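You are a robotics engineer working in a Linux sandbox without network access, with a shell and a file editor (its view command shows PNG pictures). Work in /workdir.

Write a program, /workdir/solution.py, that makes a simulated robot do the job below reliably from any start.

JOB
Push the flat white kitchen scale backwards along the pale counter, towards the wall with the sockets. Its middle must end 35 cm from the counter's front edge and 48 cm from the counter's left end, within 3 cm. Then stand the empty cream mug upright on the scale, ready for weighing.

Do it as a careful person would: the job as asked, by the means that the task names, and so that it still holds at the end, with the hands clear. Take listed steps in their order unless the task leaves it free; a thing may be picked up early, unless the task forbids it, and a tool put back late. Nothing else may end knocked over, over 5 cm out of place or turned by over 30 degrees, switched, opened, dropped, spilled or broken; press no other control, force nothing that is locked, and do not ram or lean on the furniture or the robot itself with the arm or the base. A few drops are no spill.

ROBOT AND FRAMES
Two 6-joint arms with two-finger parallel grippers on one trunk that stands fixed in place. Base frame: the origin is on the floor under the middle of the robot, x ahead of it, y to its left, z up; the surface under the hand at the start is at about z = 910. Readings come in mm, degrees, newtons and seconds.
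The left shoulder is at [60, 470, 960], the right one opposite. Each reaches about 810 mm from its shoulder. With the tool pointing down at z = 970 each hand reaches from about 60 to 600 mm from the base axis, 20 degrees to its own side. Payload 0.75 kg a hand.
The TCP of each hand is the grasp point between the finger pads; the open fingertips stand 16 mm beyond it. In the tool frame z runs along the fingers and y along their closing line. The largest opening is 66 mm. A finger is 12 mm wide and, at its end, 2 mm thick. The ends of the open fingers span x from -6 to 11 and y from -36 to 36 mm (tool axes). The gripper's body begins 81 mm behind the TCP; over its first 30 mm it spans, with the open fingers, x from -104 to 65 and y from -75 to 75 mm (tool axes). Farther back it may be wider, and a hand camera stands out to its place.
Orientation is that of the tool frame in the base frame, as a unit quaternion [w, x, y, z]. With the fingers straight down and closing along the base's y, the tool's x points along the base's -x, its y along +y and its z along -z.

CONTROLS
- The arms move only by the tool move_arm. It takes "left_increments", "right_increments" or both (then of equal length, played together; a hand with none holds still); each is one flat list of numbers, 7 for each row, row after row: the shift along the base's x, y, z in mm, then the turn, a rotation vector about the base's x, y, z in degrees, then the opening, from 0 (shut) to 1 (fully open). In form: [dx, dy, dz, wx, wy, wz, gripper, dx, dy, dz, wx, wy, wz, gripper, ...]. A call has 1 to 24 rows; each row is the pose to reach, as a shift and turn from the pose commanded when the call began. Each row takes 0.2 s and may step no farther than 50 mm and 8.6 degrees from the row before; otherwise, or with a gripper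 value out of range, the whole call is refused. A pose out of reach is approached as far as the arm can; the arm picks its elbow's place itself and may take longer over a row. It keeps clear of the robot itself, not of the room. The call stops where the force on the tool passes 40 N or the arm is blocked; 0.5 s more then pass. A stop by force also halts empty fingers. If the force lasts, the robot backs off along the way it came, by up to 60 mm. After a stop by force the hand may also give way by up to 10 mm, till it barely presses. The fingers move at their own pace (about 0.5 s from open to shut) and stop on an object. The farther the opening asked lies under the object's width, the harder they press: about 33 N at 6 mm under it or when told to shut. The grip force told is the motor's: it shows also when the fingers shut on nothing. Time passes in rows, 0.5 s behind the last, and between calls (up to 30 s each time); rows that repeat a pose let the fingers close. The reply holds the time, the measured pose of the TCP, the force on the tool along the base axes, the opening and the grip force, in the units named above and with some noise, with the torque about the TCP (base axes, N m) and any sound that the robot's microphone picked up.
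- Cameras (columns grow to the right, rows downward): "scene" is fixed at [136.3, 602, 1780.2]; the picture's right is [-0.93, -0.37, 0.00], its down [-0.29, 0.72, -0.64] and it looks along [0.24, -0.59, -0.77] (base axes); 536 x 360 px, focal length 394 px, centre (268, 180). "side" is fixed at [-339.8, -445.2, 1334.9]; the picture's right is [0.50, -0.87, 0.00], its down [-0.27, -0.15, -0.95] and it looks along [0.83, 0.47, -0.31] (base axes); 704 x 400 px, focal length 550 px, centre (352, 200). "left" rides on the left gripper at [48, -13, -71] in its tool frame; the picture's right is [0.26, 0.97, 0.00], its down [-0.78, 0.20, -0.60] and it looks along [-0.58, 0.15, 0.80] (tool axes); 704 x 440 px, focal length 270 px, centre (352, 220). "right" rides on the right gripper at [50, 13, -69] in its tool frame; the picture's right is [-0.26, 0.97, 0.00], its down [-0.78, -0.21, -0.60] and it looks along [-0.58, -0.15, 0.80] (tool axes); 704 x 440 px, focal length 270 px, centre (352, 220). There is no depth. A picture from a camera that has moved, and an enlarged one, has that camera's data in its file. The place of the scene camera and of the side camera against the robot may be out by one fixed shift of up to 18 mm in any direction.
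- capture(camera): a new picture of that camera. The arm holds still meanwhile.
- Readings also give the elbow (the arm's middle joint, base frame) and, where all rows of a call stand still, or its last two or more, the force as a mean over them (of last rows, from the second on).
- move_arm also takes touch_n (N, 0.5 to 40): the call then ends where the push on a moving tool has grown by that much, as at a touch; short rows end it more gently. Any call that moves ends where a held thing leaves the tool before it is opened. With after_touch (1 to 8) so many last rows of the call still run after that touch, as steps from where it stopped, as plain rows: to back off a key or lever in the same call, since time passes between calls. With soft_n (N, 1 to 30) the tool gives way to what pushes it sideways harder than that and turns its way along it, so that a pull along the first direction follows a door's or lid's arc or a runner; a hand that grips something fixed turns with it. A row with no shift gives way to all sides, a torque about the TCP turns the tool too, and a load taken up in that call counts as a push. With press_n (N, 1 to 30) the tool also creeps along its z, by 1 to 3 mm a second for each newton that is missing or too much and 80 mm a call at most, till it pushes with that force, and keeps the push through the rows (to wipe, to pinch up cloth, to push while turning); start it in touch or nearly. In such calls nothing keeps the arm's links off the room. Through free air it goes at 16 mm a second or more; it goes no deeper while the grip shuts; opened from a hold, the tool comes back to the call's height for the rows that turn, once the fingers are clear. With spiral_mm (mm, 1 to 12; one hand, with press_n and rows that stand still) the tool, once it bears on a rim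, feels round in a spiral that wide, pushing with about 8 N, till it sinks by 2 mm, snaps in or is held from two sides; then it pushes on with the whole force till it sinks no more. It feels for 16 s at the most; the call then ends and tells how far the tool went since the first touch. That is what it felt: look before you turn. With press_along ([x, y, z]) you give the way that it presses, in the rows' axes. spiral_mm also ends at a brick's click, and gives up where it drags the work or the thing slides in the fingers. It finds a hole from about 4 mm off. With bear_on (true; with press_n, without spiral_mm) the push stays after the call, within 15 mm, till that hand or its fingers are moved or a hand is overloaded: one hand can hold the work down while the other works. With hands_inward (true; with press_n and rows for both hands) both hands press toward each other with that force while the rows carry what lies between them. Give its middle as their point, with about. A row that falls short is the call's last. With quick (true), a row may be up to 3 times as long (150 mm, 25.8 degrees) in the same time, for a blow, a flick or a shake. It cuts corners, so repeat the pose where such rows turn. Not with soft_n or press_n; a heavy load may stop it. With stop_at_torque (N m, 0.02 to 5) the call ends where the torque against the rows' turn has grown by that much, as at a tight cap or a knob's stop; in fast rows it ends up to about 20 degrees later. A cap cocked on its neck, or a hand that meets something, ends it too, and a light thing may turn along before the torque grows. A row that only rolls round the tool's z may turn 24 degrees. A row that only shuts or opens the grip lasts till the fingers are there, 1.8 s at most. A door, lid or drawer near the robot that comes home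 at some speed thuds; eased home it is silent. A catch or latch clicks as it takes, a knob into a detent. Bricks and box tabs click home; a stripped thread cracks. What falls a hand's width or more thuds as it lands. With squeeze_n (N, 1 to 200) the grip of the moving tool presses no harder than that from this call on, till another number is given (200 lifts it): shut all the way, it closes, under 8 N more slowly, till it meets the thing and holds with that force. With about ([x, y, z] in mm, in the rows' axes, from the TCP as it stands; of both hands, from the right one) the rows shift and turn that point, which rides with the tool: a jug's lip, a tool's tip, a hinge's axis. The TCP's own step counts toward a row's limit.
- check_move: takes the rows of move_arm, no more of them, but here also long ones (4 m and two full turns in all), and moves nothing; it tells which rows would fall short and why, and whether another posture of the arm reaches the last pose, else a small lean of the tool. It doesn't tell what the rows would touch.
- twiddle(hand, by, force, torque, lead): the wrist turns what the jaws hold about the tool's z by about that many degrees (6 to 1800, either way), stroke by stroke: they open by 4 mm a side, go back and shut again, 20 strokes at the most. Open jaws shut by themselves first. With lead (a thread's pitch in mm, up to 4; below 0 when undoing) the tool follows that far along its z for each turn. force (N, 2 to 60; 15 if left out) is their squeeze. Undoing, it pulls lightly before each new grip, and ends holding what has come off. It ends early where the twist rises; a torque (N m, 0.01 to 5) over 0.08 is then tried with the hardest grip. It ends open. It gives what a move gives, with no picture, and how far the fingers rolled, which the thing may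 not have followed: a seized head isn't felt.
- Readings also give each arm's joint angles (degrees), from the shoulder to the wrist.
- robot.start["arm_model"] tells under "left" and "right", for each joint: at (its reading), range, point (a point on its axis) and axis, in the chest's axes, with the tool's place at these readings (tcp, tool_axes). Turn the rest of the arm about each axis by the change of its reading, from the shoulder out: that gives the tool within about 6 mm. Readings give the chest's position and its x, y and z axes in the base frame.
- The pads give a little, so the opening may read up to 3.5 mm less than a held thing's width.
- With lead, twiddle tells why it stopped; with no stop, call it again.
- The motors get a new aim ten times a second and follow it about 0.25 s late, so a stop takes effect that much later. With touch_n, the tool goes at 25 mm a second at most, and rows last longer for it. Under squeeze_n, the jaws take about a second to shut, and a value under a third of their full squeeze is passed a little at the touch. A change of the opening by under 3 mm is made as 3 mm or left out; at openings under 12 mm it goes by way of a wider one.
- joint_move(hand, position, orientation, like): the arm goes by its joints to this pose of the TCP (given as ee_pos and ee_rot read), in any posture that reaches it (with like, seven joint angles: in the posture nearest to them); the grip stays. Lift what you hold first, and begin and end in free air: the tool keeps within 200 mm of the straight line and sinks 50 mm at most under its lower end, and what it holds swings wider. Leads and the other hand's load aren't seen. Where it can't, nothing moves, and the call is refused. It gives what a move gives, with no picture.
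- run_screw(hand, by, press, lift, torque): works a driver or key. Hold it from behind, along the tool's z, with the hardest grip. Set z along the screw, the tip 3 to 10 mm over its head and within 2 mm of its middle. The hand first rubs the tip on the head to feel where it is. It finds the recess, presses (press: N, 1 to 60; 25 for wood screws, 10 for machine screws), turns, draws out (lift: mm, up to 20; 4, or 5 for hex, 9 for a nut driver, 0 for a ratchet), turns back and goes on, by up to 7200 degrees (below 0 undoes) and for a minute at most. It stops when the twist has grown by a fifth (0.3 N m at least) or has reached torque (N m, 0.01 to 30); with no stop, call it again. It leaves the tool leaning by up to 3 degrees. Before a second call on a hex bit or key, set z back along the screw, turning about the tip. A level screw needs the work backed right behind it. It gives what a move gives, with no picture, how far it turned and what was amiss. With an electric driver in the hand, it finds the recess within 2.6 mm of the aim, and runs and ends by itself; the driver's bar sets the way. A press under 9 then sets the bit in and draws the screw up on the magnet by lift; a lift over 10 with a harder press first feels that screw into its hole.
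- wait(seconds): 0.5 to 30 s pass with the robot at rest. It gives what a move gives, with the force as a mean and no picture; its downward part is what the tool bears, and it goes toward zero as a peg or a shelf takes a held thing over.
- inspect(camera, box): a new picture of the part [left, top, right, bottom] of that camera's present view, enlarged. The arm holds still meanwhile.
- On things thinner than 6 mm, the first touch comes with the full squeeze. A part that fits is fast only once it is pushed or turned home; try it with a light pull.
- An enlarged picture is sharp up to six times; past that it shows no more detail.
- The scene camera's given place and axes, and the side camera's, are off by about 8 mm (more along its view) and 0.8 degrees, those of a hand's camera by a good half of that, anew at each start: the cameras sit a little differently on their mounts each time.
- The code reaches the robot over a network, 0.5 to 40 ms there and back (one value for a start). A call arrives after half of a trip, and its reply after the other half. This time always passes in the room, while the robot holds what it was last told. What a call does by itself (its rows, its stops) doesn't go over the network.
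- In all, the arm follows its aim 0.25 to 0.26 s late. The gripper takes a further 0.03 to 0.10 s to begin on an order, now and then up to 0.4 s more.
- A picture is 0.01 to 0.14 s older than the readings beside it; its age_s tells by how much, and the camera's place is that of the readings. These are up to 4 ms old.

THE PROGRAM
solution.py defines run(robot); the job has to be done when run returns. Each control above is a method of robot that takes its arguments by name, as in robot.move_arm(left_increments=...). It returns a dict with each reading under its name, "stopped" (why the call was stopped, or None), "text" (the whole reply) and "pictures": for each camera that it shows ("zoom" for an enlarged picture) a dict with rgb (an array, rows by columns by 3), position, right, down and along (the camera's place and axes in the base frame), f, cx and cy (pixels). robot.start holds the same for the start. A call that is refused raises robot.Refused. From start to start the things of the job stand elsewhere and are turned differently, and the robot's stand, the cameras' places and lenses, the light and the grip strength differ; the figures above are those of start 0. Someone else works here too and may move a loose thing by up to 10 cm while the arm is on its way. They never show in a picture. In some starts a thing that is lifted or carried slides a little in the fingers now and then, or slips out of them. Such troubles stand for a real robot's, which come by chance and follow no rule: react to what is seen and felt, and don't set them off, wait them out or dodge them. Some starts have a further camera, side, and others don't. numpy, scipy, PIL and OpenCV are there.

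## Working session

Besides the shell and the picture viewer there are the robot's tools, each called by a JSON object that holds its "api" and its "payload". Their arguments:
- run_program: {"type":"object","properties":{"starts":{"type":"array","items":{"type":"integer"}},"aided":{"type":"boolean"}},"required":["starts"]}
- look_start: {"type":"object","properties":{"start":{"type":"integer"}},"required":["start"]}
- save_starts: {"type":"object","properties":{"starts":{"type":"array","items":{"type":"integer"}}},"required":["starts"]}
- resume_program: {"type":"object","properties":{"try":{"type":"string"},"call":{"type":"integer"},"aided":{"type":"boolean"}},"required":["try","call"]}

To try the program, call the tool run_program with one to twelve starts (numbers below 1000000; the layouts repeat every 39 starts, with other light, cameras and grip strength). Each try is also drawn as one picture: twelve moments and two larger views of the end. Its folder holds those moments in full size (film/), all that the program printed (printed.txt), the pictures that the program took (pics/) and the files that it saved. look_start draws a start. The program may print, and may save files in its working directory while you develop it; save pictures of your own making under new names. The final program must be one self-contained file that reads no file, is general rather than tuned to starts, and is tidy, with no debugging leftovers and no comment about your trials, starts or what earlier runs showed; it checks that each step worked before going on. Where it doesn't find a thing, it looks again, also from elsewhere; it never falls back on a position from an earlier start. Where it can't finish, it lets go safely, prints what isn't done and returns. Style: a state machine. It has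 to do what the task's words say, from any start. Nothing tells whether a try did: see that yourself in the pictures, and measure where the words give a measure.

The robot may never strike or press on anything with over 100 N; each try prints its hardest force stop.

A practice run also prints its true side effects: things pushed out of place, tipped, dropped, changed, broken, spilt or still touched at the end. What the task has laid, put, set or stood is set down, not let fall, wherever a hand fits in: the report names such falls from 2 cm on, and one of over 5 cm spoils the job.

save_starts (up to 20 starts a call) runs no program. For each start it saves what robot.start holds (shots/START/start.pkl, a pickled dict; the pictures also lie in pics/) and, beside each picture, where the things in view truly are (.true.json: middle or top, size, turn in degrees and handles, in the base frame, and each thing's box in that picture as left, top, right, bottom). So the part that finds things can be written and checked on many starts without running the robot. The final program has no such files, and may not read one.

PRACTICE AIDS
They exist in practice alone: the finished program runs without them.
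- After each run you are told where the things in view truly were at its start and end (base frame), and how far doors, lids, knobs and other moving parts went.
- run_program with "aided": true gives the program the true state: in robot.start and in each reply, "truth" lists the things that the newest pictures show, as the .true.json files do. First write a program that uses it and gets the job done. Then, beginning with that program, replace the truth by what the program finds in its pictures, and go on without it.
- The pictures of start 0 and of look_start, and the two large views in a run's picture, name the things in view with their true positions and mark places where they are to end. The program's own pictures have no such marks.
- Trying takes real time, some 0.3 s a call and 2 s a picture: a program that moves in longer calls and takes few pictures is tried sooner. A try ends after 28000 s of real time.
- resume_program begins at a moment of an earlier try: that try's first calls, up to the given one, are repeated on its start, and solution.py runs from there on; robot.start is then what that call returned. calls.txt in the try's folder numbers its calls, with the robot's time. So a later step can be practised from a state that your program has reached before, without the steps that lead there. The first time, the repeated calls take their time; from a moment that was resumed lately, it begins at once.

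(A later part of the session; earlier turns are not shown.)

```bash
cd /workdir && ls dev && wc -l dev/p*.py && cat dev/build.sh && cat dev/p7_plan.py
```

```text
bak013
bak016
bak018
bak020
bak022
base.py
build.sh
data.py
ed.py
exp1.py
exp2.py
exp3.py
exp4.py
hack_drop.py
harness.py
jump.py
lag.py
m1.py
m2.py
m3.py
p1_head.py
p2_view.py
p3_scale.py
p4_corner.py
p5_mug.py
p6_arm.py
p7_plan.py
p8_job.py
show.py
sum.sh
t1.py
t10.py
t11.py
t12.py
t13.py
t14.py
t15.py
t16.py
t17.py
t18.py
t19.py
t2.py
t20.py
t21.py
t22.py
t23.py
t24.py
t25.py
t26.py
t27.py
t28.py
t29.py
t3.py
t30.py
t31.py
t32.py
t33.py
t34.py
t35.py
t36.py
t37.py
t38.py
t39.py
t4.py
t40.py
t41.py
t42.py
t43.py
t44.py
t45.py
t46.py
t47.py
t48.py
t49.py
t5.py
t50.py
t51.py
t52.py
t53.py
t54.py
t55.py
t56.py
t57.py
t58.py
t59.py
t6.py
t60.py
t61.py
t62.py
t63.py
t64.py
t65.py
t66.py
t67.py
t68.py
t69.py
t7.py
t70.py
t71.py
t72.py
t73.py
t74.py
t75.py
t8.py
t9.py
tile.py
tr.py
trace.py
  139 dev/p1_head.py
  139 dev/p2_view.py
  161 dev/p3_scale.py
   93 dev/p4_corner.py
  148 dev/p5_mug.py
  238 dev/p6_arm.py
  439 dev/p7_plan.py
  472 dev/p8_job.py
 1829 total
#!/bin/bash
cd /workdir
if [ "$1" = final ]; then cat dev/p[1-8]_*.py > solution.py; else cat dev/p[1-8]_*.py dev/harness.py dev/trace.py > solution.py; fi
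python3 -c "import solution" && python3 -m pyflakes solution.py 2>/dev/null | head


# ---------------------------------------------------------------- planning

FREE_DEPTH, LANE_HALF_WIDTH, LANE_FLARE = 277.0, 175.0, 90.0


@dataclass
class Room:
    """What the hands have to keep clear of. The back of the counter, where the appliances stand,
    counts as taken but for a lane to the scale's goal. litter holds points of flat things near the scale."""
    goal: np.ndarray = None
    mugs: tuple = ()
    glare: np.ndarray = None
    litter: tuple = ()

    @property
    def front(self):
        return COUNTER_FRONT if self.goal is None else self.goal[0] - GOAL_FROM_CORNER[0]

    def clearance(self, points):
        """For each set of points, the least distance of them from the mugs and the back of the counter."""
        return np.minimum(self.back_clearance(points), self.mug_clearance(points))

    def back_clearance(self, points):
        ahead = self.front + FREE_DEPTH - points[..., 0]
        lane = -np.inf if self.goal is None else LANE_HALF_WIDTH - np.abs(points[..., 1] - self.goal[1])
        return np.maximum(np.maximum(ahead, lane), (ahead + lane + LANE_FLARE) / np.sqrt(2)).min(-1)

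    def litter_clearance(self, points):
        low = points[points[..., 2] < COUNTER_Z + 17][:, None, :2]
        return norm(low - np.reshape(self.litter, (-1, 2))).min(initial=1e3)

    def mug_clearance(self, points):
        least = np.full(points.shape[:-2], 1e3)
        for mug in self.mugs:
            least = np.minimum(least, mug.distance(points).min(-1))
        return least

    def hides(self, eyes, points):
        """For each eye and each point, whether a mug stands between them or the lamp's glare lies on the point."""
        hidden = np.zeros((len(eyes), len(points)), bool)
        if self.glare is not None:
            hidden |= norm(unit(points - eyes[:, None]) - unit(self.glare - eyes)[:, None]) < rad(10)
        for mug in self.mugs:
            rays = eyes[:, None] - points
            level = rays[..., :2] * np.clip((mug.rim - points[:, 2]) / rays[..., 2], 0, 1)[..., None]
            nearest = np.clip(((mug.xy - points[:, :2]) * level).sum(-1) / (norm(level) ** 2 + 1e-6), 0, 1)
            gaps = norm(points[:, :2] + nearest[..., None] * level - mug.xy)
            hidden |= (gaps < MUG_RADIUS + 6) & (points[:, 2] < mug.rim - 35)
        return hidden


def in_free_air(hull):
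    return (hull[..., 2].min(-1) >= FREE_AIR_Z - 1) & (hull[..., 0].max(-1) <= FREE_AIR_X + 1)


def way_out(arm, room, position, axes):
    """Where the best straight way from a pose into the free air ends; the hand isn't turned on it."""
    hull = placed(arm.hull(), position, axes)
    if in_free_air(hull):
        return position
    angles = grid(bearing(arm.shoulder - position) + rad(span(75, 15)), rad(np.arange(20, 91, 10))).reshape(-1, 2)
    ways = at_height(direction(angles[:, 0]) * np.cos(angles[:, 1:]), np.sin(angles[:, 1]))
    lengths = np.maximum((FREE_AIR_Z - hull[:, 2].min()) / ways[:, 2],
                         (hull[:, 0].max() - FREE_AIR_X) / np.maximum(-ways[:, 0], 0.01))
    shifts = (lengths[:, None] * np.linspace(0, 1, 13)[1:])[..., None] * ways[:, None]
    spare = arm.solve(position + shifts, axes)[1].min(1)
    clear = np.minimum(room.clearance(hull + shifts[:, :, None]), 30)
    return position + shifts[np.argmax(clear.min(1) + clear.mean(1) + 3 * np.minimum(spare, 8) - lengths / 30), -1]


def choose_lookout(arm, room, poses, needed, wanted, tried, cost):
    """The best of these poses for a picture that shows the needed points, and many of the wanted ones; or None.

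    cost(eyes, axes) tells what else speaks against a pose; places near the eyes tried before are shunned."""
    positions, axes = poses
    if not len(positions):
        return None
    eyes = positions + axes @ arm.camera.position
    margins = np.minimum(arm.margins(positions, axes, needed), 7) * ~room.hides(eyes, needed)
    seen = (arm.margins(positions, axes, wanted) > 3) & ~room.hides(eyes, wanted)
    costs = (cost(eyes, axes) + (7 - margins.min(1)) / 3 + (7 - margins.mean(1)) - 2 * seen.mean(1)
             + 0.15 * np.abs(arm.solve(positions, axes)[0] - arm.joints).sum(1))
    for eye in tried:
        costs += 3 * (norm(eyes - eye) < 0.25 * (eye[2] - COUNTER_Z))
    for k in np.argsort(costs)[:3000]:
        hull = placed(arm.hull(), positions[k], axes[k])
        if room.clearance(hull) > 20 and hull[:, 2].min() > SCALE_Z + 40:
            return positions[k], axes[k]
    return None


def scale_marks(scale):
    corners = grid([-98.0, -74.0], [-66.0, 32.0]).reshape(-1, 2)
    return at_height(scale.outward(np.concatenate([corners, [DISPLAY, LOGO + [0, 21], LOGO - [0, 21]]])), SCALE_Z)


def survey_pose(arm, room, scale, corner, tried):
    """A pose high up, about midway between the scale and the counter's corner, that shows them both."""
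    needed = np.concatenate([scale_marks(scale), at_height(corner + [[0, 0], [80, 0], [0, -120]], COUNTER_Z)])
    edges = corner + [[0, -200], [0, -280], [0, -360], [0, -440], [130, 0], [180, 0], [0, 70], [80, 70]]
    wanted = at_height(np.concatenate([edges, scale.outward([[-130, -140], [-40, -150]])]), COUNTER_Z)
    middle = (scale.xy[1] + corner[1]) / 2
    poses = arm.lookouts(np.concatenate([needed, wanted]).mean(0), [COUNTER_FRONT + 25, middle - 200, 1200],
                         [COUNTER_FRONT + 140, middle + 200, 1460])
    return choose_lookout(arm, room, poses, needed, wanted, tried,
                          lambda eyes, _: np.abs(eyes[:, 1] - middle) / 200 + np.maximum(1330 - eyes[:, 2], 0) / 100)


def overhead_pose(arm, room, needed, wanted, tried):
    """A pose for a steep look down at some points."""
    middle = needed.mean(0)
    poses = arm.lookouts(middle, middle + [-300, -200, 180], middle + [120, 350, 380])
    return choose_lookout(arm, room, poses, needed, wanted, tried, lambda eyes, _: norm(eyes[:, :2] - middle[:2]) / 120)


def close_pose(arm, room, position, axes, needed, heights, tried):
    """A pose much like the given one, some way over it, from which the needed points are in sight."""
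    def cost(eyes, others):
        shift = eyes - others @ arm.camera.position - position
        return norm(shift[:, :2]) / 90 + shift[:, 2] / 120 + norm(rotation_vector(others @ axes.T)) / rad(16)

    return choose_lookout(arm, room, arm.poses_over(position, axes, *heights), needed, needed, tried, cost)


# ---------------------------------------------------------------- planning the pushes

PUSH_Z, LITTER_GAP = COUNTER_Z + 7.5, 16.0
TIP_FRONT, TIP_BACK = FINGER[2] * [1, 0, 1], FINGER[1] * [1, 0, 1]

# The fingers' way down to the scale, and away from it: mm ahead of the first touch, mm over the pushing height.
RUN_UP = np.array([[-40.0, 42.0], [-26.0, 14.0], [-14.0, 2.0]])
RUN_OUT = np.array([[-10.0, 22.0], [-30.0, 48.0]])

# The scale may veer; a long push leaves this much for one that corrects it.
LAST_PUSH = 70.0

# Where fingertips may press on the scale, well clear of its button; they do so only for want of a better push.
BARE_TOP, LONGEST_DRAG, DRAG_COST = np.array([-40.0, 12.0]), 130.0, 20.0


@dataclass
class Hold(Place):
    """A way to set the open fingers against the scale so that it can't turn, in its axes:
    the middle between the tips and their heading, the way that the scale then goes, and what speaks against it."""
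    way: float = 0.0
    cost: float = 0.0
    pressed: bool = False


def scale_holds():
    """The holds against the scale's front or sides, and astride its front corners."""
    holds = []
    for way, offset in product(rad([0, 90, -90]), (0, -18, 18)):
        middle = Place(-SCALE_HALF * direction(way), way).outward([0.0, offset])
        holds.append(Hold(middle, way, way, abs(way) / 2 + abs(offset) / 30))
    for side, heading in product((1, -1), rad(np.arange(24, 67, 6))):
        gap = FULL_OPENING * direction(heading)[::-1]
        holds.append(Hold((gap / 2 - SCALE_HALF) * [1, side], side * heading, side * bearing(SCALE_HALF - gap),
                          (heading / rad(24) - 45 / 24) ** 8))
    return holds


@dataclass
class Push:
    arm: Arm
    hold: Hold
    tilt: float
    length: float
    on_top: bool = False
    cost: float = np.inf
    start: np.ndarray = None

    def pose(self, scale, along, height=0.0):
        """The tool's pose so far from its first touch. It comes at a side squarely, at a corner aslant."""
        axes, along = tool_axes(scale.yaw + self.hold.yaw, self.tilt), np.asarray(along, float)[..., None]
        approach, way = direction(scale.yaw + np.array([rad(45) * round(self.hold.yaw / rad(45)), self.hold.way]))
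        tips = scale.outward(self.hold.xy) + along * np.where(along < 0, approach, way)
        return at_height(tips - (axes @ TIP_FRONT)[:2], PUSH_Z + height - (axes @ (TIP_FRONT + TIP_BACK))[2] / 2), axes

    def poses(self, scale):
        """The poses of the whole push: the run-up, the stroke and the touch that finds the height."""
        stroke = grid(np.linspace(0, self.length, 2 + int(self.length / 25)), [0.0])[:, 0]
        positions, axes = self.pose(scale, *np.concatenate([RUN_UP, stroke]).T)
        return np.concatenate([positions, [self.touch_pose(scale)[0]]]), axes

    def touch_pose(self, scale):
        """The fingertips on the counter before the scale or, where there is no room, on its bare top."""
        position, axes = self.pose(scale, -28.0)
        if self.on_top:
            return at_height(scale.outward([-54.0, 0.0]), SCALE_Z) - axes @ TIP_BACK, axes
        return at_height(position[:2], COUNTER_Z - (axes @ TIP_BACK)[2]), axes

    def litter_clearance(self, room, scale):
        return room.litter_clearance(placed(finger_points(FULL_OPENING), *self.poses(scale)))


class Drag(Push):
    """A push with the fingertips pressed on the scale's bare top, for where its sides are out of reach."""

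    def pose(self, scale, along, height=0.0):
        axes = tool_axes(scale.yaw + self.hold.yaw, self.tilt)
        tips = scale.outward(self.hold.xy + np.maximum(along, 0)[..., None] * direction(self.hold.way))
        return at_height(tips, SCALE_Z + height) - axes @ TIP_BACK, axes

    def touch_pose(self, scale):
        return self.pose(scale, 0.0)


def plan_leg(arms, room, scale, hold, length):
    """One straight push as it is best made, or None if it can't be."""
    shifts = np.linspace(0, length, 2 + int(length / 20))[:, None, None] * direction(scale.yaw + hold.way)
    outline = np.linspace(scale_outline(16), np.roll(scale_outline(16), 1, 0), 9).reshape(-1, 2)
    swept = at_height(scale.outward(outline) + shifts, SCALE_Z)
    mugs, back = room.mug_clearance(swept), room.back_clearance(swept)
    if mugs.min() < min(10, mugs[0] - 1) or mugs.min() <= 0 or back.min() < min(0, back[0] - 1):
        return None
    best = None
    for arm, tilt in product(arms, rad(np.arange(0, 43, 6))):
        push = (Drag if hold.pressed else Push)(arm, hold, tilt, length)
        tips = placed(FINGER[1] * [[1, 1, 1], [1, -1, 1]], *push.touch_pose(scale))
        push.on_top = tips[:, 0].max() < room.front + 25 or room.litter_clearance(tips) < 25
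        positions, axes = push.poses(scale)
        joints, spare = arm.solve(positions, axes)
        push.cost = (tilt / rad(24) - 0.7) ** 2 + max(50 - spare.min(), 0) / 25 + max(25 - mugs.min(), 0) / 25
        if spare.min() > 10 and np.abs(joints[:, 5]).max() < rad(145) and (not best or push.cost < best.cost):
            clear = room.clearance(placed(arm.hull(), positions, axes)).min()
            push.cost += max(30 - clear, 0) / 10 + max(LITTER_GAP - push.litter_clearance(room, scale), 0) ** 2 / 15
            if clear > 10 and (not best or push.cost < best.cost):
                best = push
    return best


def push_sequences(scale, goal):
    """Single pushes and pairs of them that end at the goal or near it, with the cost of each, the cheapest first.

    A very short first push may do nothing, and a long last one that goes far sideways leaves no way to correct it."""
    holds, sequences, worst_miss = scale_holds(), [], min(norm(goal - scale.xy) - 5, GOAL_TOLERANCE - 3)
    ways = direction(scale.yaw + np.array([hold.way for hold in holds]))
    wanted = goal - scale.xy + np.concatenate([[[0, 0]], 10 * RING[::6], 18 * RING[3::6], 25 * RING[::4]])
    for chosen in map(list, [*permutations(range(len(holds)), 1), *permutations(range(len(holds)), 2)]):
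        if len(chosen) == 1 or abs(np.linalg.det(ways[chosen])) > 0.25:
            lengths = wanted @ np.linalg.pinv(ways[chosen])
            misses = norm(scale.xy + lengths @ ways[chosen] - goal)
            steepness = max(abs(holds[chosen[-1]].way) - rad(38), 0) / rad(6)
            costs = (sum(1 + holds[k].cost for k in chosen) + (misses / 6) ** 2
                     + min(steepness, 2) ** 2 * lengths[:, -1] / 130 + np.maximum(30 - lengths[:, :-1], 0).sum(1) / 10)
            for i in np.flatnonzero((lengths[:, -1] > 8) & (lengths[:, :-1] > 18).all(1) & (misses < worst_miss)):
                sequences.append((costs[i], [(holds[k], length) for k, length in zip(chosen, lengths[i])]))
    left = scale.inward(goal)
    if GOAL_TOLERANCE - 8 < norm(left) < LONGEST_DRAG:
        sequences += [(DRAG_COST + abs(heading), [(Hold(BARE_TOP, heading, bearing(left), pressed=True), norm(left))])
                      for heading in rad(span(45, 15))]
    return sorted(sequences, key=lambda sequence: sequence[0])


def plan_push(arms, room, scale, most=np.inf):
    """The first of the pushes to the goal, with the cost of all; None unless that is under most."""
    best, too_long = None, {}
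    for cost, legs in push_sequences(scale, room.goal):
        place, pushes = scale, []
        for hold, length in legs:
            end = Place(place.xy + length * direction(scale.yaw + hold.way), scale.yaw)
            key = id(hold), *(np.round(end.xy) if pushes else ())
            if cost >= most or length >= too_long.get(key, np.inf):
                break
            push = plan_leg(arms, room, place, hold, length)
            if push is None:
                too_long[key] = length
                break
            cost, place, pushes = cost + push.cost, end, pushes + [push]
        if len(pushes) == len(legs) and cost < most:
            best, most = replace(pushes[0], cost=cost), cost
            if len(legs) == 1 and best.length > 2 * LAST_PUSH:
                best.length -= LAST_PUSH
    return best


# ---------------------------------------------------------------- planning the mug's way

# A carried mug has room under it to slide in the fingers without dragging; it comes lower over its target.
CARRY_GAP, LAST_GAP = 30.0, 17.0
LEAST_SPARE, EASY_REACH = 22.0, 700.0


@dataclass
class Pinch:
    """A grip on a mug's wall, one finger inside, on the hand's left (side 1) or right; the hand leans along it."""
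    arm: Arm
    side: int
    tilt: float

    def pose(self, xy, rim, heading):
        axes = tool_axes(heading, self.tilt)
        wall = (MUG_RADIUS - MUG_WALL / 2) * direction(heading + self.side * np.pi / 2)
        depth = np.interp(self.tilt, rad([20, 45]), [15.0, 9.0])
        return at_height(xy + wall + 7 * np.tan(self.tilt) * direction(heading), rim - depth) - axes @ [3, 0, 2], axes

    def held(self):
        """The mug where it should hang in the hand as that stands now."""
        middle = self.arm.position - self.pose(np.zeros(2), 0.0, bearing(self.arm.axes[:, 1]) - np.pi / 2)[0]
        return Mug(middle[:2], None, middle[2])

    def clear_of(self, position, axes):
        """The pose with the fingers just drawn out of the mug, from that of the grip."""
        back = 10 * np.tan(self.tilt) * direction(bearing(axes[..., 1]) - np.pi / 2)
        return position + at_height(-back, 42.0), axes


@dataclass
class Carry:
    pinch: Pinch
    heading: float
    turn: float
    via: np.ndarray
    target: Mug
    cost: float

    def way(self, mug, scale):
        """Middles, rim heights and headings from over the mug's place to over its target, low over what lies below."""
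        stops = np.array([mug.xy, self.via, self.target.xy])
        marks = np.concatenate([[0], np.cumsum(norm(np.diff(stops, axis=0)) + 1e-6)])
        along = np.linspace(0, marks[-1], 2 + int(max(marks[-1] / 18, abs(self.turn) / rad(5))))
        xy = np.stack([np.interp(along, marks, column) for column in stops.T], -1)
        below = np.interp(from_scale(scale, xy) - MUG_RADIUS, [20, 65], [SCALE_Z, COUNTER_Z])
        gaps = np.interp(marks[-1] - along, [0, 35], [LAST_GAP, CARRY_GAP])
        return xy, below + gaps + MUG_HEIGHT, self.heading + self.turn * along / marks[-1]


def carried_points(xy, rims, yaws):
    """Points low on the outline of a mug with its handle, for each of its places."""
    handle = np.array([[HANDLE_REACH], [60.0]]) * direction(yaws)[:, None]
    outline = np.concatenate([np.broadcast_to(MUG_RADIUS * RING[::3], (len(xy), 16, 2)), handle], 1)
    return at_height(xy[:, None] + outline, rims[:, None] - 60)


def pinch_costs(pinch, room, mug, headings, least_spare):
    """What speaks against each heading for a pinch on a mug that stands in a place.

    An arm near its full stretch is hard to steer, and its friction then reads as a large force."""
    arm, costs = pinch.arm, np.full(len(headings), np.inf)
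    positions, axes = pinch.pose(mug.xy, mug.rim, headings)
    joints, spare = arm.solve(positions, axes)
    for higher in ((positions + LAST_GAP * UP, axes), pinch.clear_of(positions, axes)):
        spare = np.minimum(spare, arm.solve(*higher)[1])
    able = (spare > least_spare) & (np.abs(joints[:, 5]) < rad(140)) & (np.abs(joints[:, 3]) < rad(100))
    if mug.yaw is not None:
        able &= np.abs(wrap(headings + pinch.side * np.pi / 2 - mug.yaw)) > rad(45)
    hull = placed(arm.hull(), positions[able], axes[able])
    clear = room.clearance(hull)
    if mug.yaw is not None:
        clear = np.minimum(clear, mug.handle_distance(hull).min(-1) + 4)
    strain = (np.maximum(36 - spare[able], 0) / 13) ** 2
    costs[able] = np.where(clear > 10, np.maximum(28 - clear, 0) / 12 + strain, np.inf)
    return costs


def plan_carry(arms, room, scale, mug, targets):
    """The best way to take the mug to one of the targets (pairs of a cost and a place); or None.

    The room must not hold this mug itself."""
    headings, options = rad(np.arange(-180, 180, 6.0)), []
    for arm, side, tilt in product(arms, (1, -1), rad(np.arange(6, 49, 3))):
        pinch = Pinch(arm, side, tilt)
        picks = pinch_costs(pinch, room, mug, headings, LEAST_SPARE) + (tilt / rad(26)) ** 3
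        if np.isfinite(picks).any():
            for cost, target in targets:
                turns = wrap(headings - headings[:, None])
                costs = cost + picks[:, None] + pinch_costs(pinch, room, target, headings, 6) + np.abs(turns) / rad(150)
                for i in np.argsort(costs.min(1))[:6]:
                    j = np.argmin(costs[i])
                    options.append(Carry(pinch, headings[i], turns[i, j], mug.xy, target, costs[i, j]))
    for carry in sorted((c for c in options if c.cost < np.inf), key=lambda c: c.cost)[:150]:
        end, midway, arm = carry.target.xy, (mug.xy + carry.target.xy) / 2, carry.pinch.arm
        for via in np.array([midway, [min(mug.xy[0], room.front + 175), end[1] + 50], [room.front + 58, midway[1]]]):
            carry.via = via
            xy, rims, heading = carry.way(mug, scale)
            positions, axes = carry.pinch.pose(xy, rims, heading)
            joints, spare = arm.solve(positions, axes)
            load = room.clearance(carried_points(xy, rims, mug.yaw + heading - carry.heading))
            if (spare.min() > 4 and np.abs(np.diff(joints, axis=0)).max() < rad(20)
                    and load.min() > min(15, load[0] - 1)
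                    and room.clearance(placed(arm.hull(MUG_WALL), positions, axes)).min() > 10):
                return carry
    return None


def scale_targets(scale, arms):
    """Places for the mug on the scale: its middle or, where that is far to reach, some way toward the nearer shoulder."""
    toward = min((arm.shoulder[:2] - scale.xy for arm in arms), key=norm)
    offsets = max(norm(toward) - EASY_REACH, 0) + np.array([0, 12, 24])
    return [((offset / 15) ** 2, Mug(scale.xy + offset * unit(toward), None, SCALE_Z + MUG_HEIGHT))
            for offset in offsets if offset < 55]


def free_spots(room, scale, mug):
    """Places on the counter's front where the mug can stand for a while, the near and roomy ones first."""
    spots = grid(room.front + np.array([72, 127, 182]), room.goal[1] + np.arange(-150, 401, 50)).reshape(-1, 2)
    gaps = np.minimum(from_scale(scale, spots), room.mug_clearance(at_height(spots[:, None], COUNTER_Z)))
    ways = norm(spots - mug.xy)
    order = np.argsort(ways + 5 * np.maximum(HANDLE_REACH + 15 - gaps, 0))
    return [Mug(spots[k], None) for k in order if gaps[k] > MUG_RADIUS + 22 and ways[k] > 40]


def on_scale(mug, scale):
    return bool(mug.rim > COUNTER_Z + MUG_HEIGHT and (np.abs(scale.inward(mug.xy)) < SCALE_HALF - MUG_RADIUS).all())


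def plan_loading(arms, room, scale, mug):
    """The carry that brings the mug onto the scale or, where that is hard, to a spot from which it is easier."""
    targets = scale_targets(scale, arms)
    best = plan_carry(arms, room, scale, mug, targets)
    least = best.cost if best else np.inf
    if not best or best.pinch.tilt > rad(43):
        for spot in free_spots(room, scale, mug)[:14]:
            first = plan_carry(arms, room, scale, mug, [(0.0, spot)])
            then = first and plan_carry(arms, room, scale, Mug(spot.xy, mug.yaw + first.turn), targets)
            if then and first.cost + then.cost + 1.5 < least:
                best, least = first, first.cost + then.cost + 1.5
    return best


def plan_placing(arms, room, scale, mug):
    """The next push or, if the mug is in the way of a much better one, the carry that takes it away; or None."""
    push = None if mug.rim > COUNTER_Z + MUG_HEIGHT else plan_push(arms, replace(room, mugs=(*room.mugs, mug)), scale)
    most = push.cost - 3 if push else np.inf
    unhindered, best = plan_push(arms, room, scale, most), None
    for spot in free_spots(room, scale, mug) if unhindered else ():
        turned_away = replace(room, mugs=(*room.mugs, Mug(spot.xy, bearing(spot.xy - scale.xy))))
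        carry = (plan_leg(arms, turned_away, scale, unhindered.hold, unhindered.length)
                 and plan_carry(arms, room, scale, mug, [(0.0, spot)]))
        if carry and (not best or carry.cost < best.cost - 1):
            cleared = replace(room, mugs=(*room.mugs, Mug(spot.xy, mug.yaw + carry.turn)))
            if plan_push(arms, cleared, scale, min(most, unhindered.cost + 2)):
                best = carry
        if best and best.cost < 3.5:
            break
    return best or push
```

```bash
cd /workdir && cat dev/p8_job.py
```

```text
# ---------------------------------------------------------------- moving and looking

class Setback(Exception):
    """A step went otherwise than planned; the job looks afresh and goes on from what it sees."""


class Hands:
    """Moves the arms and takes pictures."""

    def __init__(self, robot):
        self.robot = robot
        self.arms = self.left, self.right = Arm("left", robot.start), Arm("right", robot.start)

    def read(self, reply):
        for arm in self.arms:
            arm.read(reply)
        return reply

    def capture(self, camera):
        return self.robot.capture(camera=camera)["pictures"][camera]

    def look(self, arm):
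        return arm.view(self.capture(arm.name))

    def play(self, arm, path):
        """Moves along a path of joints; False if the robot stopped on the way."""
        held, aims, stopped = arm.holds(), arm.aims([*path, path[-1]]), None
        while aims and not stopped:
            rows, aims = arm.rows(aims[:24]), aims[24:]
            stopped = self.read(self.robot.move_arm(**{arm.name + "_increments": rows}))["stopped"]
        if stopped:
            arm.halt()
        if held and not arm.holds():
            raise Setback("the mug slipped out")
        return not stopped

    def move(self, arm, way):
        """Moves through the air on the path that way() gives. As friction alone can stop it, it tries again."""
        patience = 6
        while patience > 0:
            before = arm.position
            if self.play(arm, way()):
                return arm.learn_sag()
            patience -= 1 if norm(arm.position - before) > 5 else 2
        raise Setback(f"the {arm.name} hand was stopped on its way")

    def glide(self, arm, position, axes, step=25.0):
        self.move(arm, lambda: arm.line(position, axes, step))

    def settle(self, arm, position, axes, step=15.0):
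        for _ in range(3):
            self.glide(arm, position, axes, step)
            if norm(arm.position - position) < 3:
                break
        if norm(arm.position - position) > 10:
            raise Setback(f"the {arm.name} hand doesn't get to its place")

    def feel_down(self, arm, position, axes):
        """Lowers the hand till something holds it back, as it should near this pose, and eases off there.

        The soft joints keep the touch light; near the shoulder they are stiffer, so the steps are shorter there."""
        step = np.interp(norm(position[:2] - arm.shoulder[:2]), [300, 550], [4.5, 8.0])
        for k, depth in enumerate(np.arange(-12, 32, step)):
            before, aim = arm.position[2], position - depth * UP
            arrived = self.play(arm, arm.line(aim, axes, 4.0 if k else 8.0))
            behind = arm.position[2] - aim[2]
            stalled = depth > 0 and before - arm.position[2] < 0.3 * step and behind > 0.9 * step
            if behind > (3 if k else 6) and arm.force[2] > 19 or stalled and (arrived or step < 6):
                arm.heading_for = arm.joints
                self.play(arm, [arm.joints])
                return
            if arrived and not k:
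                arm.learn_sag()
        raise Setback(f"the {arm.name} hand felt nothing under it")

    def travel(self, arm, room, position, axes):
        """Goes to a pose: straight where that is short and clear, else by way of the free air."""
        positions, turns = map(np.array, zip(*between((arm.position, arm.axes), (position, axes), 25.0)))
        hull = placed(arm.hull(), positions, turns)
        if (len(positions) > 7 or room.clearance(hull).min() < 15 or hull[..., 2].min() < SCALE_Z + 25
                or arm.solve(positions, turns)[1].min() < 5):
            if not in_free_air(placed(arm.hull(), arm.position, arm.axes)):
                self.glide(arm, way_out(arm, room, arm.position, arm.axes), arm.axes)
            entry = way_out(arm, room, position, axes)
            arm.sag *= min(1, rad(1.5) / (np.abs(arm.sag).max() + 1e-9))
            self.move(arm, lambda: arm.swing(entry, axes))
            if norm(entry - position) < 1:
                return
        self.glide(arm, position, axes)

    def park(self, arm, room):
        position = np.array([270.0, 480.0 * arm.side, FREE_AIR_Z + 85])
        if norm(arm.position - position) > 40:
            self.travel(arm, room, position, tool_axes(0.0, rad(10)))

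    def look_from(self, arm, room, pose, tried, as_read=True):
        """Takes a picture from a pose, with the other arm out of the way, and notes its eye as tried."""
        if pose is None:
            raise Setback("there is no place to look from")
        self.park(self.right if arm is self.left else self.left, room)
        self.travel(arm, room, *pose)
        if as_read:
            arm.distrust()
        view = self.look(arm)
        tried.append(view.position)
        return view

    def grip(self, arm, opening):
        arm.opening = opening
        self.read(self.robot.move_arm(**{arm.name + "_increments": arm.rows([arm.aim] * 4)}))


# ---------------------------------------------------------------- the job

class Job:
    """The state machine. Each state is a method that gives the next state, or None at the end.

    tried holds where each state has looked from since something was last moved, so that it looks from elsewhere."""
    MOST_STEPS, MOST_SETBACKS, MOST_PUSHES = 160, 12, 12

    def __init__(self, robot):
        self.hands = Hands(robot)
        self.scale = self.goal = self.mug = self.plan = self.pinch = None
        self.mug_seen = self.fumbled = False
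        self.other_mugs, self.litter, self.corners, self.glares = [], [], [], []
        self.tried = defaultdict(list)
        self.pushes = self.setbacks = 0
        self.undone = ["the scale isn't at its place", "the mug isn't on the scale"]

    def run(self):
        # A picture that makes no sense can also show as an error in the numerics.
        troubles = Setback, self.hands.robot.Refused, ValueError, IndexError, cv2.error
        state = self.search
        for _ in range(self.MOST_STEPS):
            try:
                state = state()
            except troubles as trouble:
                print(f"{state.__name__}: {trouble}")
                self.setbacks += 1
                state = self.recover if self.setbacks <= self.MOST_SETBACKS else None
            if state is None:
                break
        for step in (self.let_go, self.park):
            try:
                step()
            except troubles as trouble:
                print(f"{step.__name__}: {trouble}")
        print("Not done: " + "; ".join(self.undone) if self.undone else "Done.")

    # ------------------------------------------------------------ what is known

    def room(self, *mugs):
        glare = np.median(self.glares, 0) if self.glares else None
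        return Room(self.goal, (*self.other_mugs, *filter(None, mugs)), glare, self.litter)

    def miss(self):
        return norm(self.goal - self.scale.xy)

    def loaded(self):
        """Whether the mug stands well on the scale; one that slipped onto it is set down afresh."""
        return on_scale(self.mug, self.scale) and not self.fumbled

    def sight_scale(self, view, around):
        """Fits the scale in a picture from high up, and notes the mugs and where the lamp's glare falls."""
        glare = find_glare(view)
        if glare is not None:
            self.glares.append(glare)
        fit = find_scale(view, around, (260, 280))
        if fit:
            self.scale = fit[1]
            self.hands.left.trust(fit[0])
            self.note_mugs(fit[0])
        return fit

    def corner_guess(self, attempt):
        """Where the counter's corner was seen, or else one of the places beyond the things on it where it may be."""
        if self.corners and attempt % 4 != 3:
            return self.corners[-1]
        nearest = max([self.scale.xy[1] + 480, *(mug.xy[1] + 130 for mug in self.room(self.mug).mugs)])
        return np.array([COUNTER_FRONT, nearest + (0, 100, 200, 50, -100)[attempt % 5]])

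    def note_mugs(self, view):
        middle = np.array([COUNTER_FRONT + 230, view.position[1]])
        for kind, mug in find_mugs(view, self.scale, middle, (230, 480))[::-1]:
            for old in self.room(self.mug).mugs:
                if mug.yaw is None and norm(old.xy - mug.xy) < 25:
                    mug.yaw = old.yaw
            if kind == "cream":
                self.mug, self.mug_seen = mug, True
                self.other_mugs = [old for old in self.other_mugs if norm(old.xy - mug.xy) > MUG_RADIUS]
            elif not self.mug or norm(self.mug.xy - mug.xy) > MUG_RADIUS:
                self.other_mugs = [old for old in self.other_mugs if norm(old.xy - mug.xy) > 120] + [mug]

    # ------------------------------------------------------------ states that look

    def search(self):
        """Finds the scale: where it was last, where the fixed cameras suggest, or anywhere along the counter."""
        hands, arm, tried = self.hands, self.hands.left, self.tried["search"]
        middle = np.array([COUNTER_FRONT + 190, 0.0])
        guesses = [guess for camera in ("scene", "side") if camera in hands.robot.start["pictures"]
                   for guess in scale_candidates(View.of(hands.capture(camera)), middle, (230, 450)) if guess[0] > 0.8]
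        places = [self.scale, *(place for _, place in sorted(guesses, key=lambda guess: -guess[0])[:1])]
        for spot in [place.xy for place in places if place] + [middle + [0, y] for y in (-150, 50, -270, 200, -50)]:
            needed, wanted = (at_height(spot + radius * RING[::6], SCALE_Z) for radius in (115, 210))
            room = self.room(self.mug)
            pose = overhead_pose(arm, room, needed, wanted, tried)
            if pose and self.sight_scale(hands.look_from(arm, room, pose, tried), spot):
                return self.survey
        raise Setback("the scale isn't to be seen")

    def survey(self):
        """Measures the scale's place from the counter's corner; two pictures must agree on that corner."""
        arm, tried, misses, self.mug_seen = self.hands.left, self.tried["survey"], 0, False
        for attempt in range(8):
            room = self.room(self.mug)
            pose = survey_pose(arm, room, self.scale, self.corner_guess(attempt), tried)
            read = self.hands.look_from(arm, room, pose, tried)
            fit = self.sight_scale(read, self.scale.xy)
            if fit is None:
                misses += 1
                if misses == 3:
                    return self.search
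                continue
            measured = measure_counter(read, *fit, self.room(self.mug).mugs)
            if measured:
                view, self.scale, corner, doubt = measured
                agreed = any(norm(corner - earlier) < 25 for earlier in self.corners)
                self.corners.append(corner)
                if agreed and doubt < 6 + attempt and ("logo" in fit[2] or attempt > 2):
                    arm.trust(view)
                    self.note_mugs(view)
                    self.litter = find_litter(view, self.scale, self.room(self.mug).mugs, corner[0])
                    self.goal = corner + GOAL_FROM_CORNER
                    return self.find_mug
        raise Setback("the counter's corner isn't to be made out")

    def find_mug(self):
        """Looks down at the cream mug till its place, its handle and its neighbours are known."""
        arm, tried = self.hands.left, self.tried["find_mug"]
        spots = [self.mug.xy] if self.mug else []
        spots += [self.goal + [-225, y] for y in (250, 80, 380, -100)] + [self.scale.xy]
        for looks in range(9):
            if self.mug_seen and (self.loaded() and self.miss() <= GOAL_TOLERANCE
                                  or self.mug.yaw is not None and (self.other_mugs or looks > 1)):
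                return self.choose
            if self.mug_seen and looks > 3:
                self.mug.yaw = bearing(self.mug.xy - tried[-1][:2])
                return self.choose
            if not (self.mug_seen or spots):
                break
            spot = self.mug.xy if self.mug_seen else spots.pop(0)
            needed, wanted = (at_height(spot + radius * RING[::6], COUNTER_Z + MUG_HEIGHT) for radius in (75, 170))
            room = self.room(self.mug)
            pose = overhead_pose(arm, room, needed, wanted, tried)
            if pose:
                self.note_mugs(self.hands.look_from(arm, room, pose, tried, as_read=False))
        self.fumbled = False
        raise Setback("the cream mug isn't to be seen standing")

    def choose(self):
        """Judges what is still to do, and plans the next push or carry."""
        arms, miss, loaded = self.hands.arms, self.miss(), self.loaded()
        self.undone = ([f"the scale is {miss:.0f} mm from its place"] * int(miss > GOAL_TOLERANCE)
                       + ["the mug isn't on the scale"] * (not loaded))
        good_enough = GOAL_TOLERANCE if loaded else min(11 + 1.5 * self.pushes, GOAL_TOLERANCE - 6)
        if miss > good_enough and self.pushes < self.MOST_PUSHES:
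            self.plan = plan_placing(arms, self.room(), self.scale, self.mug)
            if isinstance(self.plan, Push):
                return self.push
            if self.plan and miss > GOAL_TOLERANCE - 8:
                return self.pick_up
        if loaded:
            return None
        self.plan = plan_loading(arms, self.room(), self.scale, self.mug)
        return self.plan and self.pick_up

    # ------------------------------------------------------------ states that push the scale

    def push(self):
        """Checks the scale from close by, which also shows how the hand stands, and brings the hand before it."""
        hands, push, arm, tried = self.hands, self.plan, self.plan.arm, self.tried["push"]
        room, planned, self.fumbled = self.room(self.mug), self.scale, False
        arm.distrust()
        for attempt in range(4):
            pose = close_pose(arm, room, *push.pose(planned, RUN_UP[1, 0]), scale_marks(planned), (70, 260), tried)
            fit = find_scale(hands.look_from(arm, room, pose, tried), planned.xy, (230, 230))
            if fit and ("logo" in fit[2] or attempt):
                break
        else:
            raise Setback("the scale doesn't show from close by")
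        view, self.scale, _ = fit
        twist = wrap(planned.yaw - self.scale.yaw)
        seen = Place(Place(view.pivot[:2], twist).outward(self.scale.xy - view.pivot[:2]), planned.yaw)
        if norm(seen.xy - planned.xy) > 2 * FRAME_SLACK or abs(twist) > rad(9):
            raise Setback("the scale isn't where it was")
        arm.trust(view.corrected(0.0, twist * UP))
        self.scale, push.start = seen, planned.xy
        hands.travel(arm, room, *push.pose(seen, *RUN_UP[0]))
        self.check_scale(arm)
        return self.feel_height

    def check_scale(self, arm):
        """Makes sure that the scale lies where the hand is making for, and refines its place.

        The farther off its button is, the more of what shows comes from the camera's tilt."""
        drift = scale_drift(self.hands.look(arm), self.scale, 20)
        if drift is None:
            raise Setback("the scale isn't before the fingers")
        weight = np.interp(norm(self.plan.hold.xy - BUTTON), [60, 140], [0.9, 0.25])
        self.scale = Place(self.scale.xy + weight * drift, self.scale.yaw)

    def feel_height(self):
        """The scale is too flat for the height that pictures give, so the fingertips find it by a light touch."""
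        hands, push, arm = self.hands, self.plan, self.plan.arm
        position, axes = push.touch_pose(self.scale)
        hands.glide(arm, position + 24 * UP, axes)
        self.check_scale(arm)
        hands.feel_down(arm, position, axes)
        if arm.position[2] > position[2] + 14:
            hands.glide(arm, arm.position + 30 * UP, axes)
            raise Setback("the fingers came down on something")
        arm.correct(at_height(arm.position[:2], position[2]), arm.axes)
        if isinstance(push, Drag):
            return self.drag
        hands.glide(arm, position + 32 * UP, axes)
        return self.shove

    def drag(self):
        """Bears lightly on the scale's top and slides it a short way."""
        hands, push, arm, start = self.hands, self.plan, self.plan.arm, self.scale
        self.pushes += 1
        self.tried.clear()
        for along in np.linspace(0, min(push.length, 60), 4):
            hands.play(arm, arm.line(*push.pose(start, along, -8.0), 4.0))
            hands.look(arm)
        self.scale = Place(start.xy + (arm.position - push.touch_pose(start)[0])[:2], start.yaw)
        hands.glide(arm, arm.position + 45 * UP, arm.axes, 8.0)
        return self.survey

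    def shove(self):
        """Slides the scale in short strokes, for as long as a look after each shows that it goes along.

        Where the look shows that the fingers lost some way before they met it, they make up for that."""
        hands, push, arm = self.hands, self.plan, self.plan.arm
        for station in RUN_UP[:-1]:
            hands.glide(arm, *push.pose(self.scale, *station), 12.0)
            self.check_scale(arm)
        start, way, stops, lost = self.scale, direction(self.scale.yaw + push.hold.way), 0, 0.0
        hands.glide(arm, *push.pose(start, *RUN_UP[-1]), 8.0)
        self.pushes += 1
        length = max(push.length - max((start.xy - push.start) @ way - FRAME_SLACK, 0), 0)
        strokes = list(np.linspace(0, length, 2 + int(length / 30)))
        while strokes and stops < 6:
            before, (position, axes) = arm.position, push.pose(start, strokes[0] + lost, 1.5 * min(stops, 2))
            arrived = hands.play(arm, arm.line(position, axes, 8.0))
            behind = position - arm.position
            self.scale = Place(start.xy + max(strokes[0] - behind[:2] @ way, 0) * way, start.yaw)
            drift = scale_drift(hands.look(arm), self.scale, 20)
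            if drift is None or norm(drift - (drift @ way) * way) > 10 or lost - drift @ way > 26:
                break
            if not arrived:
                stops += 1 if norm(arm.position - before) > 4 else 3
            elif norm(behind) < 15:
                arm.learn_sag()
            extra = min(-drift @ way, arm.solve(*push.pose(start, length + lost))[1] - 3)
            if strokes[0] and extra > 5:
                lost += extra
            elif arrived or behind[:2] @ way < 8:
                del strokes[0]
        for station in RUN_OUT:
            hands.glide(arm, *push.pose(self.scale, *station), 12.0)
        self.tried.clear()
        return self.survey

    # ------------------------------------------------------------ states that move the mug

    def sight_mug(self, view):
        """Refines the mug's place and the hand's pose from a close picture; False if the mug doesn't show.

        A mug that slipped near the scale's edge may stand on either side of it or lean; then its rim has to do."""
        astride = self.fumbled and from_scale(self.scale, self.mug.xy) < MUG_RADIUS + FRAME_SLACK
        rims = np.linspace(COUNTER_Z, SCALE_Z, 3) + MUG_HEIGHT if astride else [self.mug.rim]
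        candidates = [(score, Mug(xy, self.mug.yaw, rim))
                      for rim in rims for score, xy in rim_candidates(view, self.mug.xy, (130, 130), rim)[:4]]
        for score, seen in sorted(candidates, key=lambda candidate: -candidate[0]):
            kind, near = mug_kind(view, seen), norm(seen.xy - self.mug.xy) < 2 * FRAME_SLACK
            if score > 0.4 and (kind == "cream" or near and kind is None):
                fit = fit_mug(view, seen) or astride and kind and (view, seen)
                if fit:
                    view, self.mug = fit
                    if not near:
                        self.mug.yaw = None
                        raise Setback("the mug isn't where it was")
                    self.plan.pinch.arm.trust(view)
                    return True
        return False

    def pick_up(self):
        """Checks the mug from close by and pinches its wall."""
        hands, carry, tried = self.hands, self.plan, self.tried["pick_up"]
        pinch, arm = carry.pinch, carry.pinch.arm
        room, rim = self.room(self.mug), at_height(self.mug.xy + MUG_RADIUS * RING[::6], self.mug.rim)
        arm.distrust()
        for _ in range(3):
            pose = close_pose(arm, room, *pinch.pose(self.mug.xy, self.mug.rim, carry.heading), rim, (70, 200), tried)
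            if self.sight_mug(hands.look_from(arm, room, pose, tried)):
                break
        else:
            raise Setback("the mug doesn't show from close by")
        if arm.solve(*pinch.pose(self.mug.xy, self.mug.rim + LAST_GAP, carry.heading))[1] < LEAST_SPARE - 6:
            return self.choose
        hands.glide(arm, *pinch.clear_of(*pinch.pose(self.mug.xy, self.mug.rim, carry.heading)), 15.0)
        self.sight_mug(hands.look(arm))
        self.pinch = pinch
        hands.settle(arm, *pinch.pose(self.mug.xy, self.mug.rim, carry.heading), 10.0)
        hands.grip(arm, 0.0)
        if not arm.holds():
            raise Setback("the fingers missed the mug's wall")
        return self.carry

    def carry(self):
        """Lifts the mug a little and takes it over its target in stages, higher once it has slid in the fingers."""
        hands, pinch, arm = self.hands, self.pinch, self.pinch.arm
        xy, rims, headings = self.plan.way(self.mug, self.scale)
        hands.settle(arm, *pinch.pose(xy[0], rims[0], headings[0]), 8.0)
        for part in np.array_split(np.arange(1, len(xy)), 1 + len(xy) // 4):
            lift = np.clip(1.3 * mug_droop(hands.look(arm), pinch.held()), 0, 14)
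            path = arm.solve(*pinch.pose(xy[part], rims[part] + lift, headings[part]))[0]
            self.mug = replace(self.mug, xy=xy[part].mean(0))
            hands.move(arm, lambda: path[np.argmin(norm(path - arm.joints)):])
        return self.set_down

    def set_down(self):
        """Lowers the mug till it stands, and lets it go."""
        carry, target = self.plan, self.plan.target
        self.hands.feel_down(self.pinch.arm, *self.pinch.pose(target.xy, target.rim, carry.heading + carry.turn))
        self.mug, self.fumbled = replace(target, yaw=self.mug.yaw + carry.turn), False
        self.release()
        return self.survey

    def release(self):
        pinch, arm, self.pinch = self.pinch, self.pinch.arm, None
        self.tried.clear()
        self.hands.grip(arm, FULL_OPENING)
        self.hands.glide(arm, *pinch.clear_of(arm.position, arm.axes), 10.0)

    # ------------------------------------------------------------ states after a setback and at the end

    def recover(self):
        """Looks afresh. After a slip the scale is still where it was measured, but the mug may hide its marks."""
        self.fumbled, self.mug_seen = self.fumbled or self.pinch is not None, False
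        self.let_go()
        return self.find_mug if self.fumbled else self.survey if self.scale else self.search

    def let_go(self):
        """Sets down what the hand may hold, just where it is."""
        if self.pinch:
            arm = self.pinch.arm
            with suppress(Setback):
                if arm.holds():
                    self.hands.feel_down(arm, arm.position - 12 * UP, arm.axes)
            self.release()

    def park(self):
        for arm in self.hands.arms:
            self.hands.park(arm, self.room(self.mug))


def run(robot):
    Job(robot).run()
```

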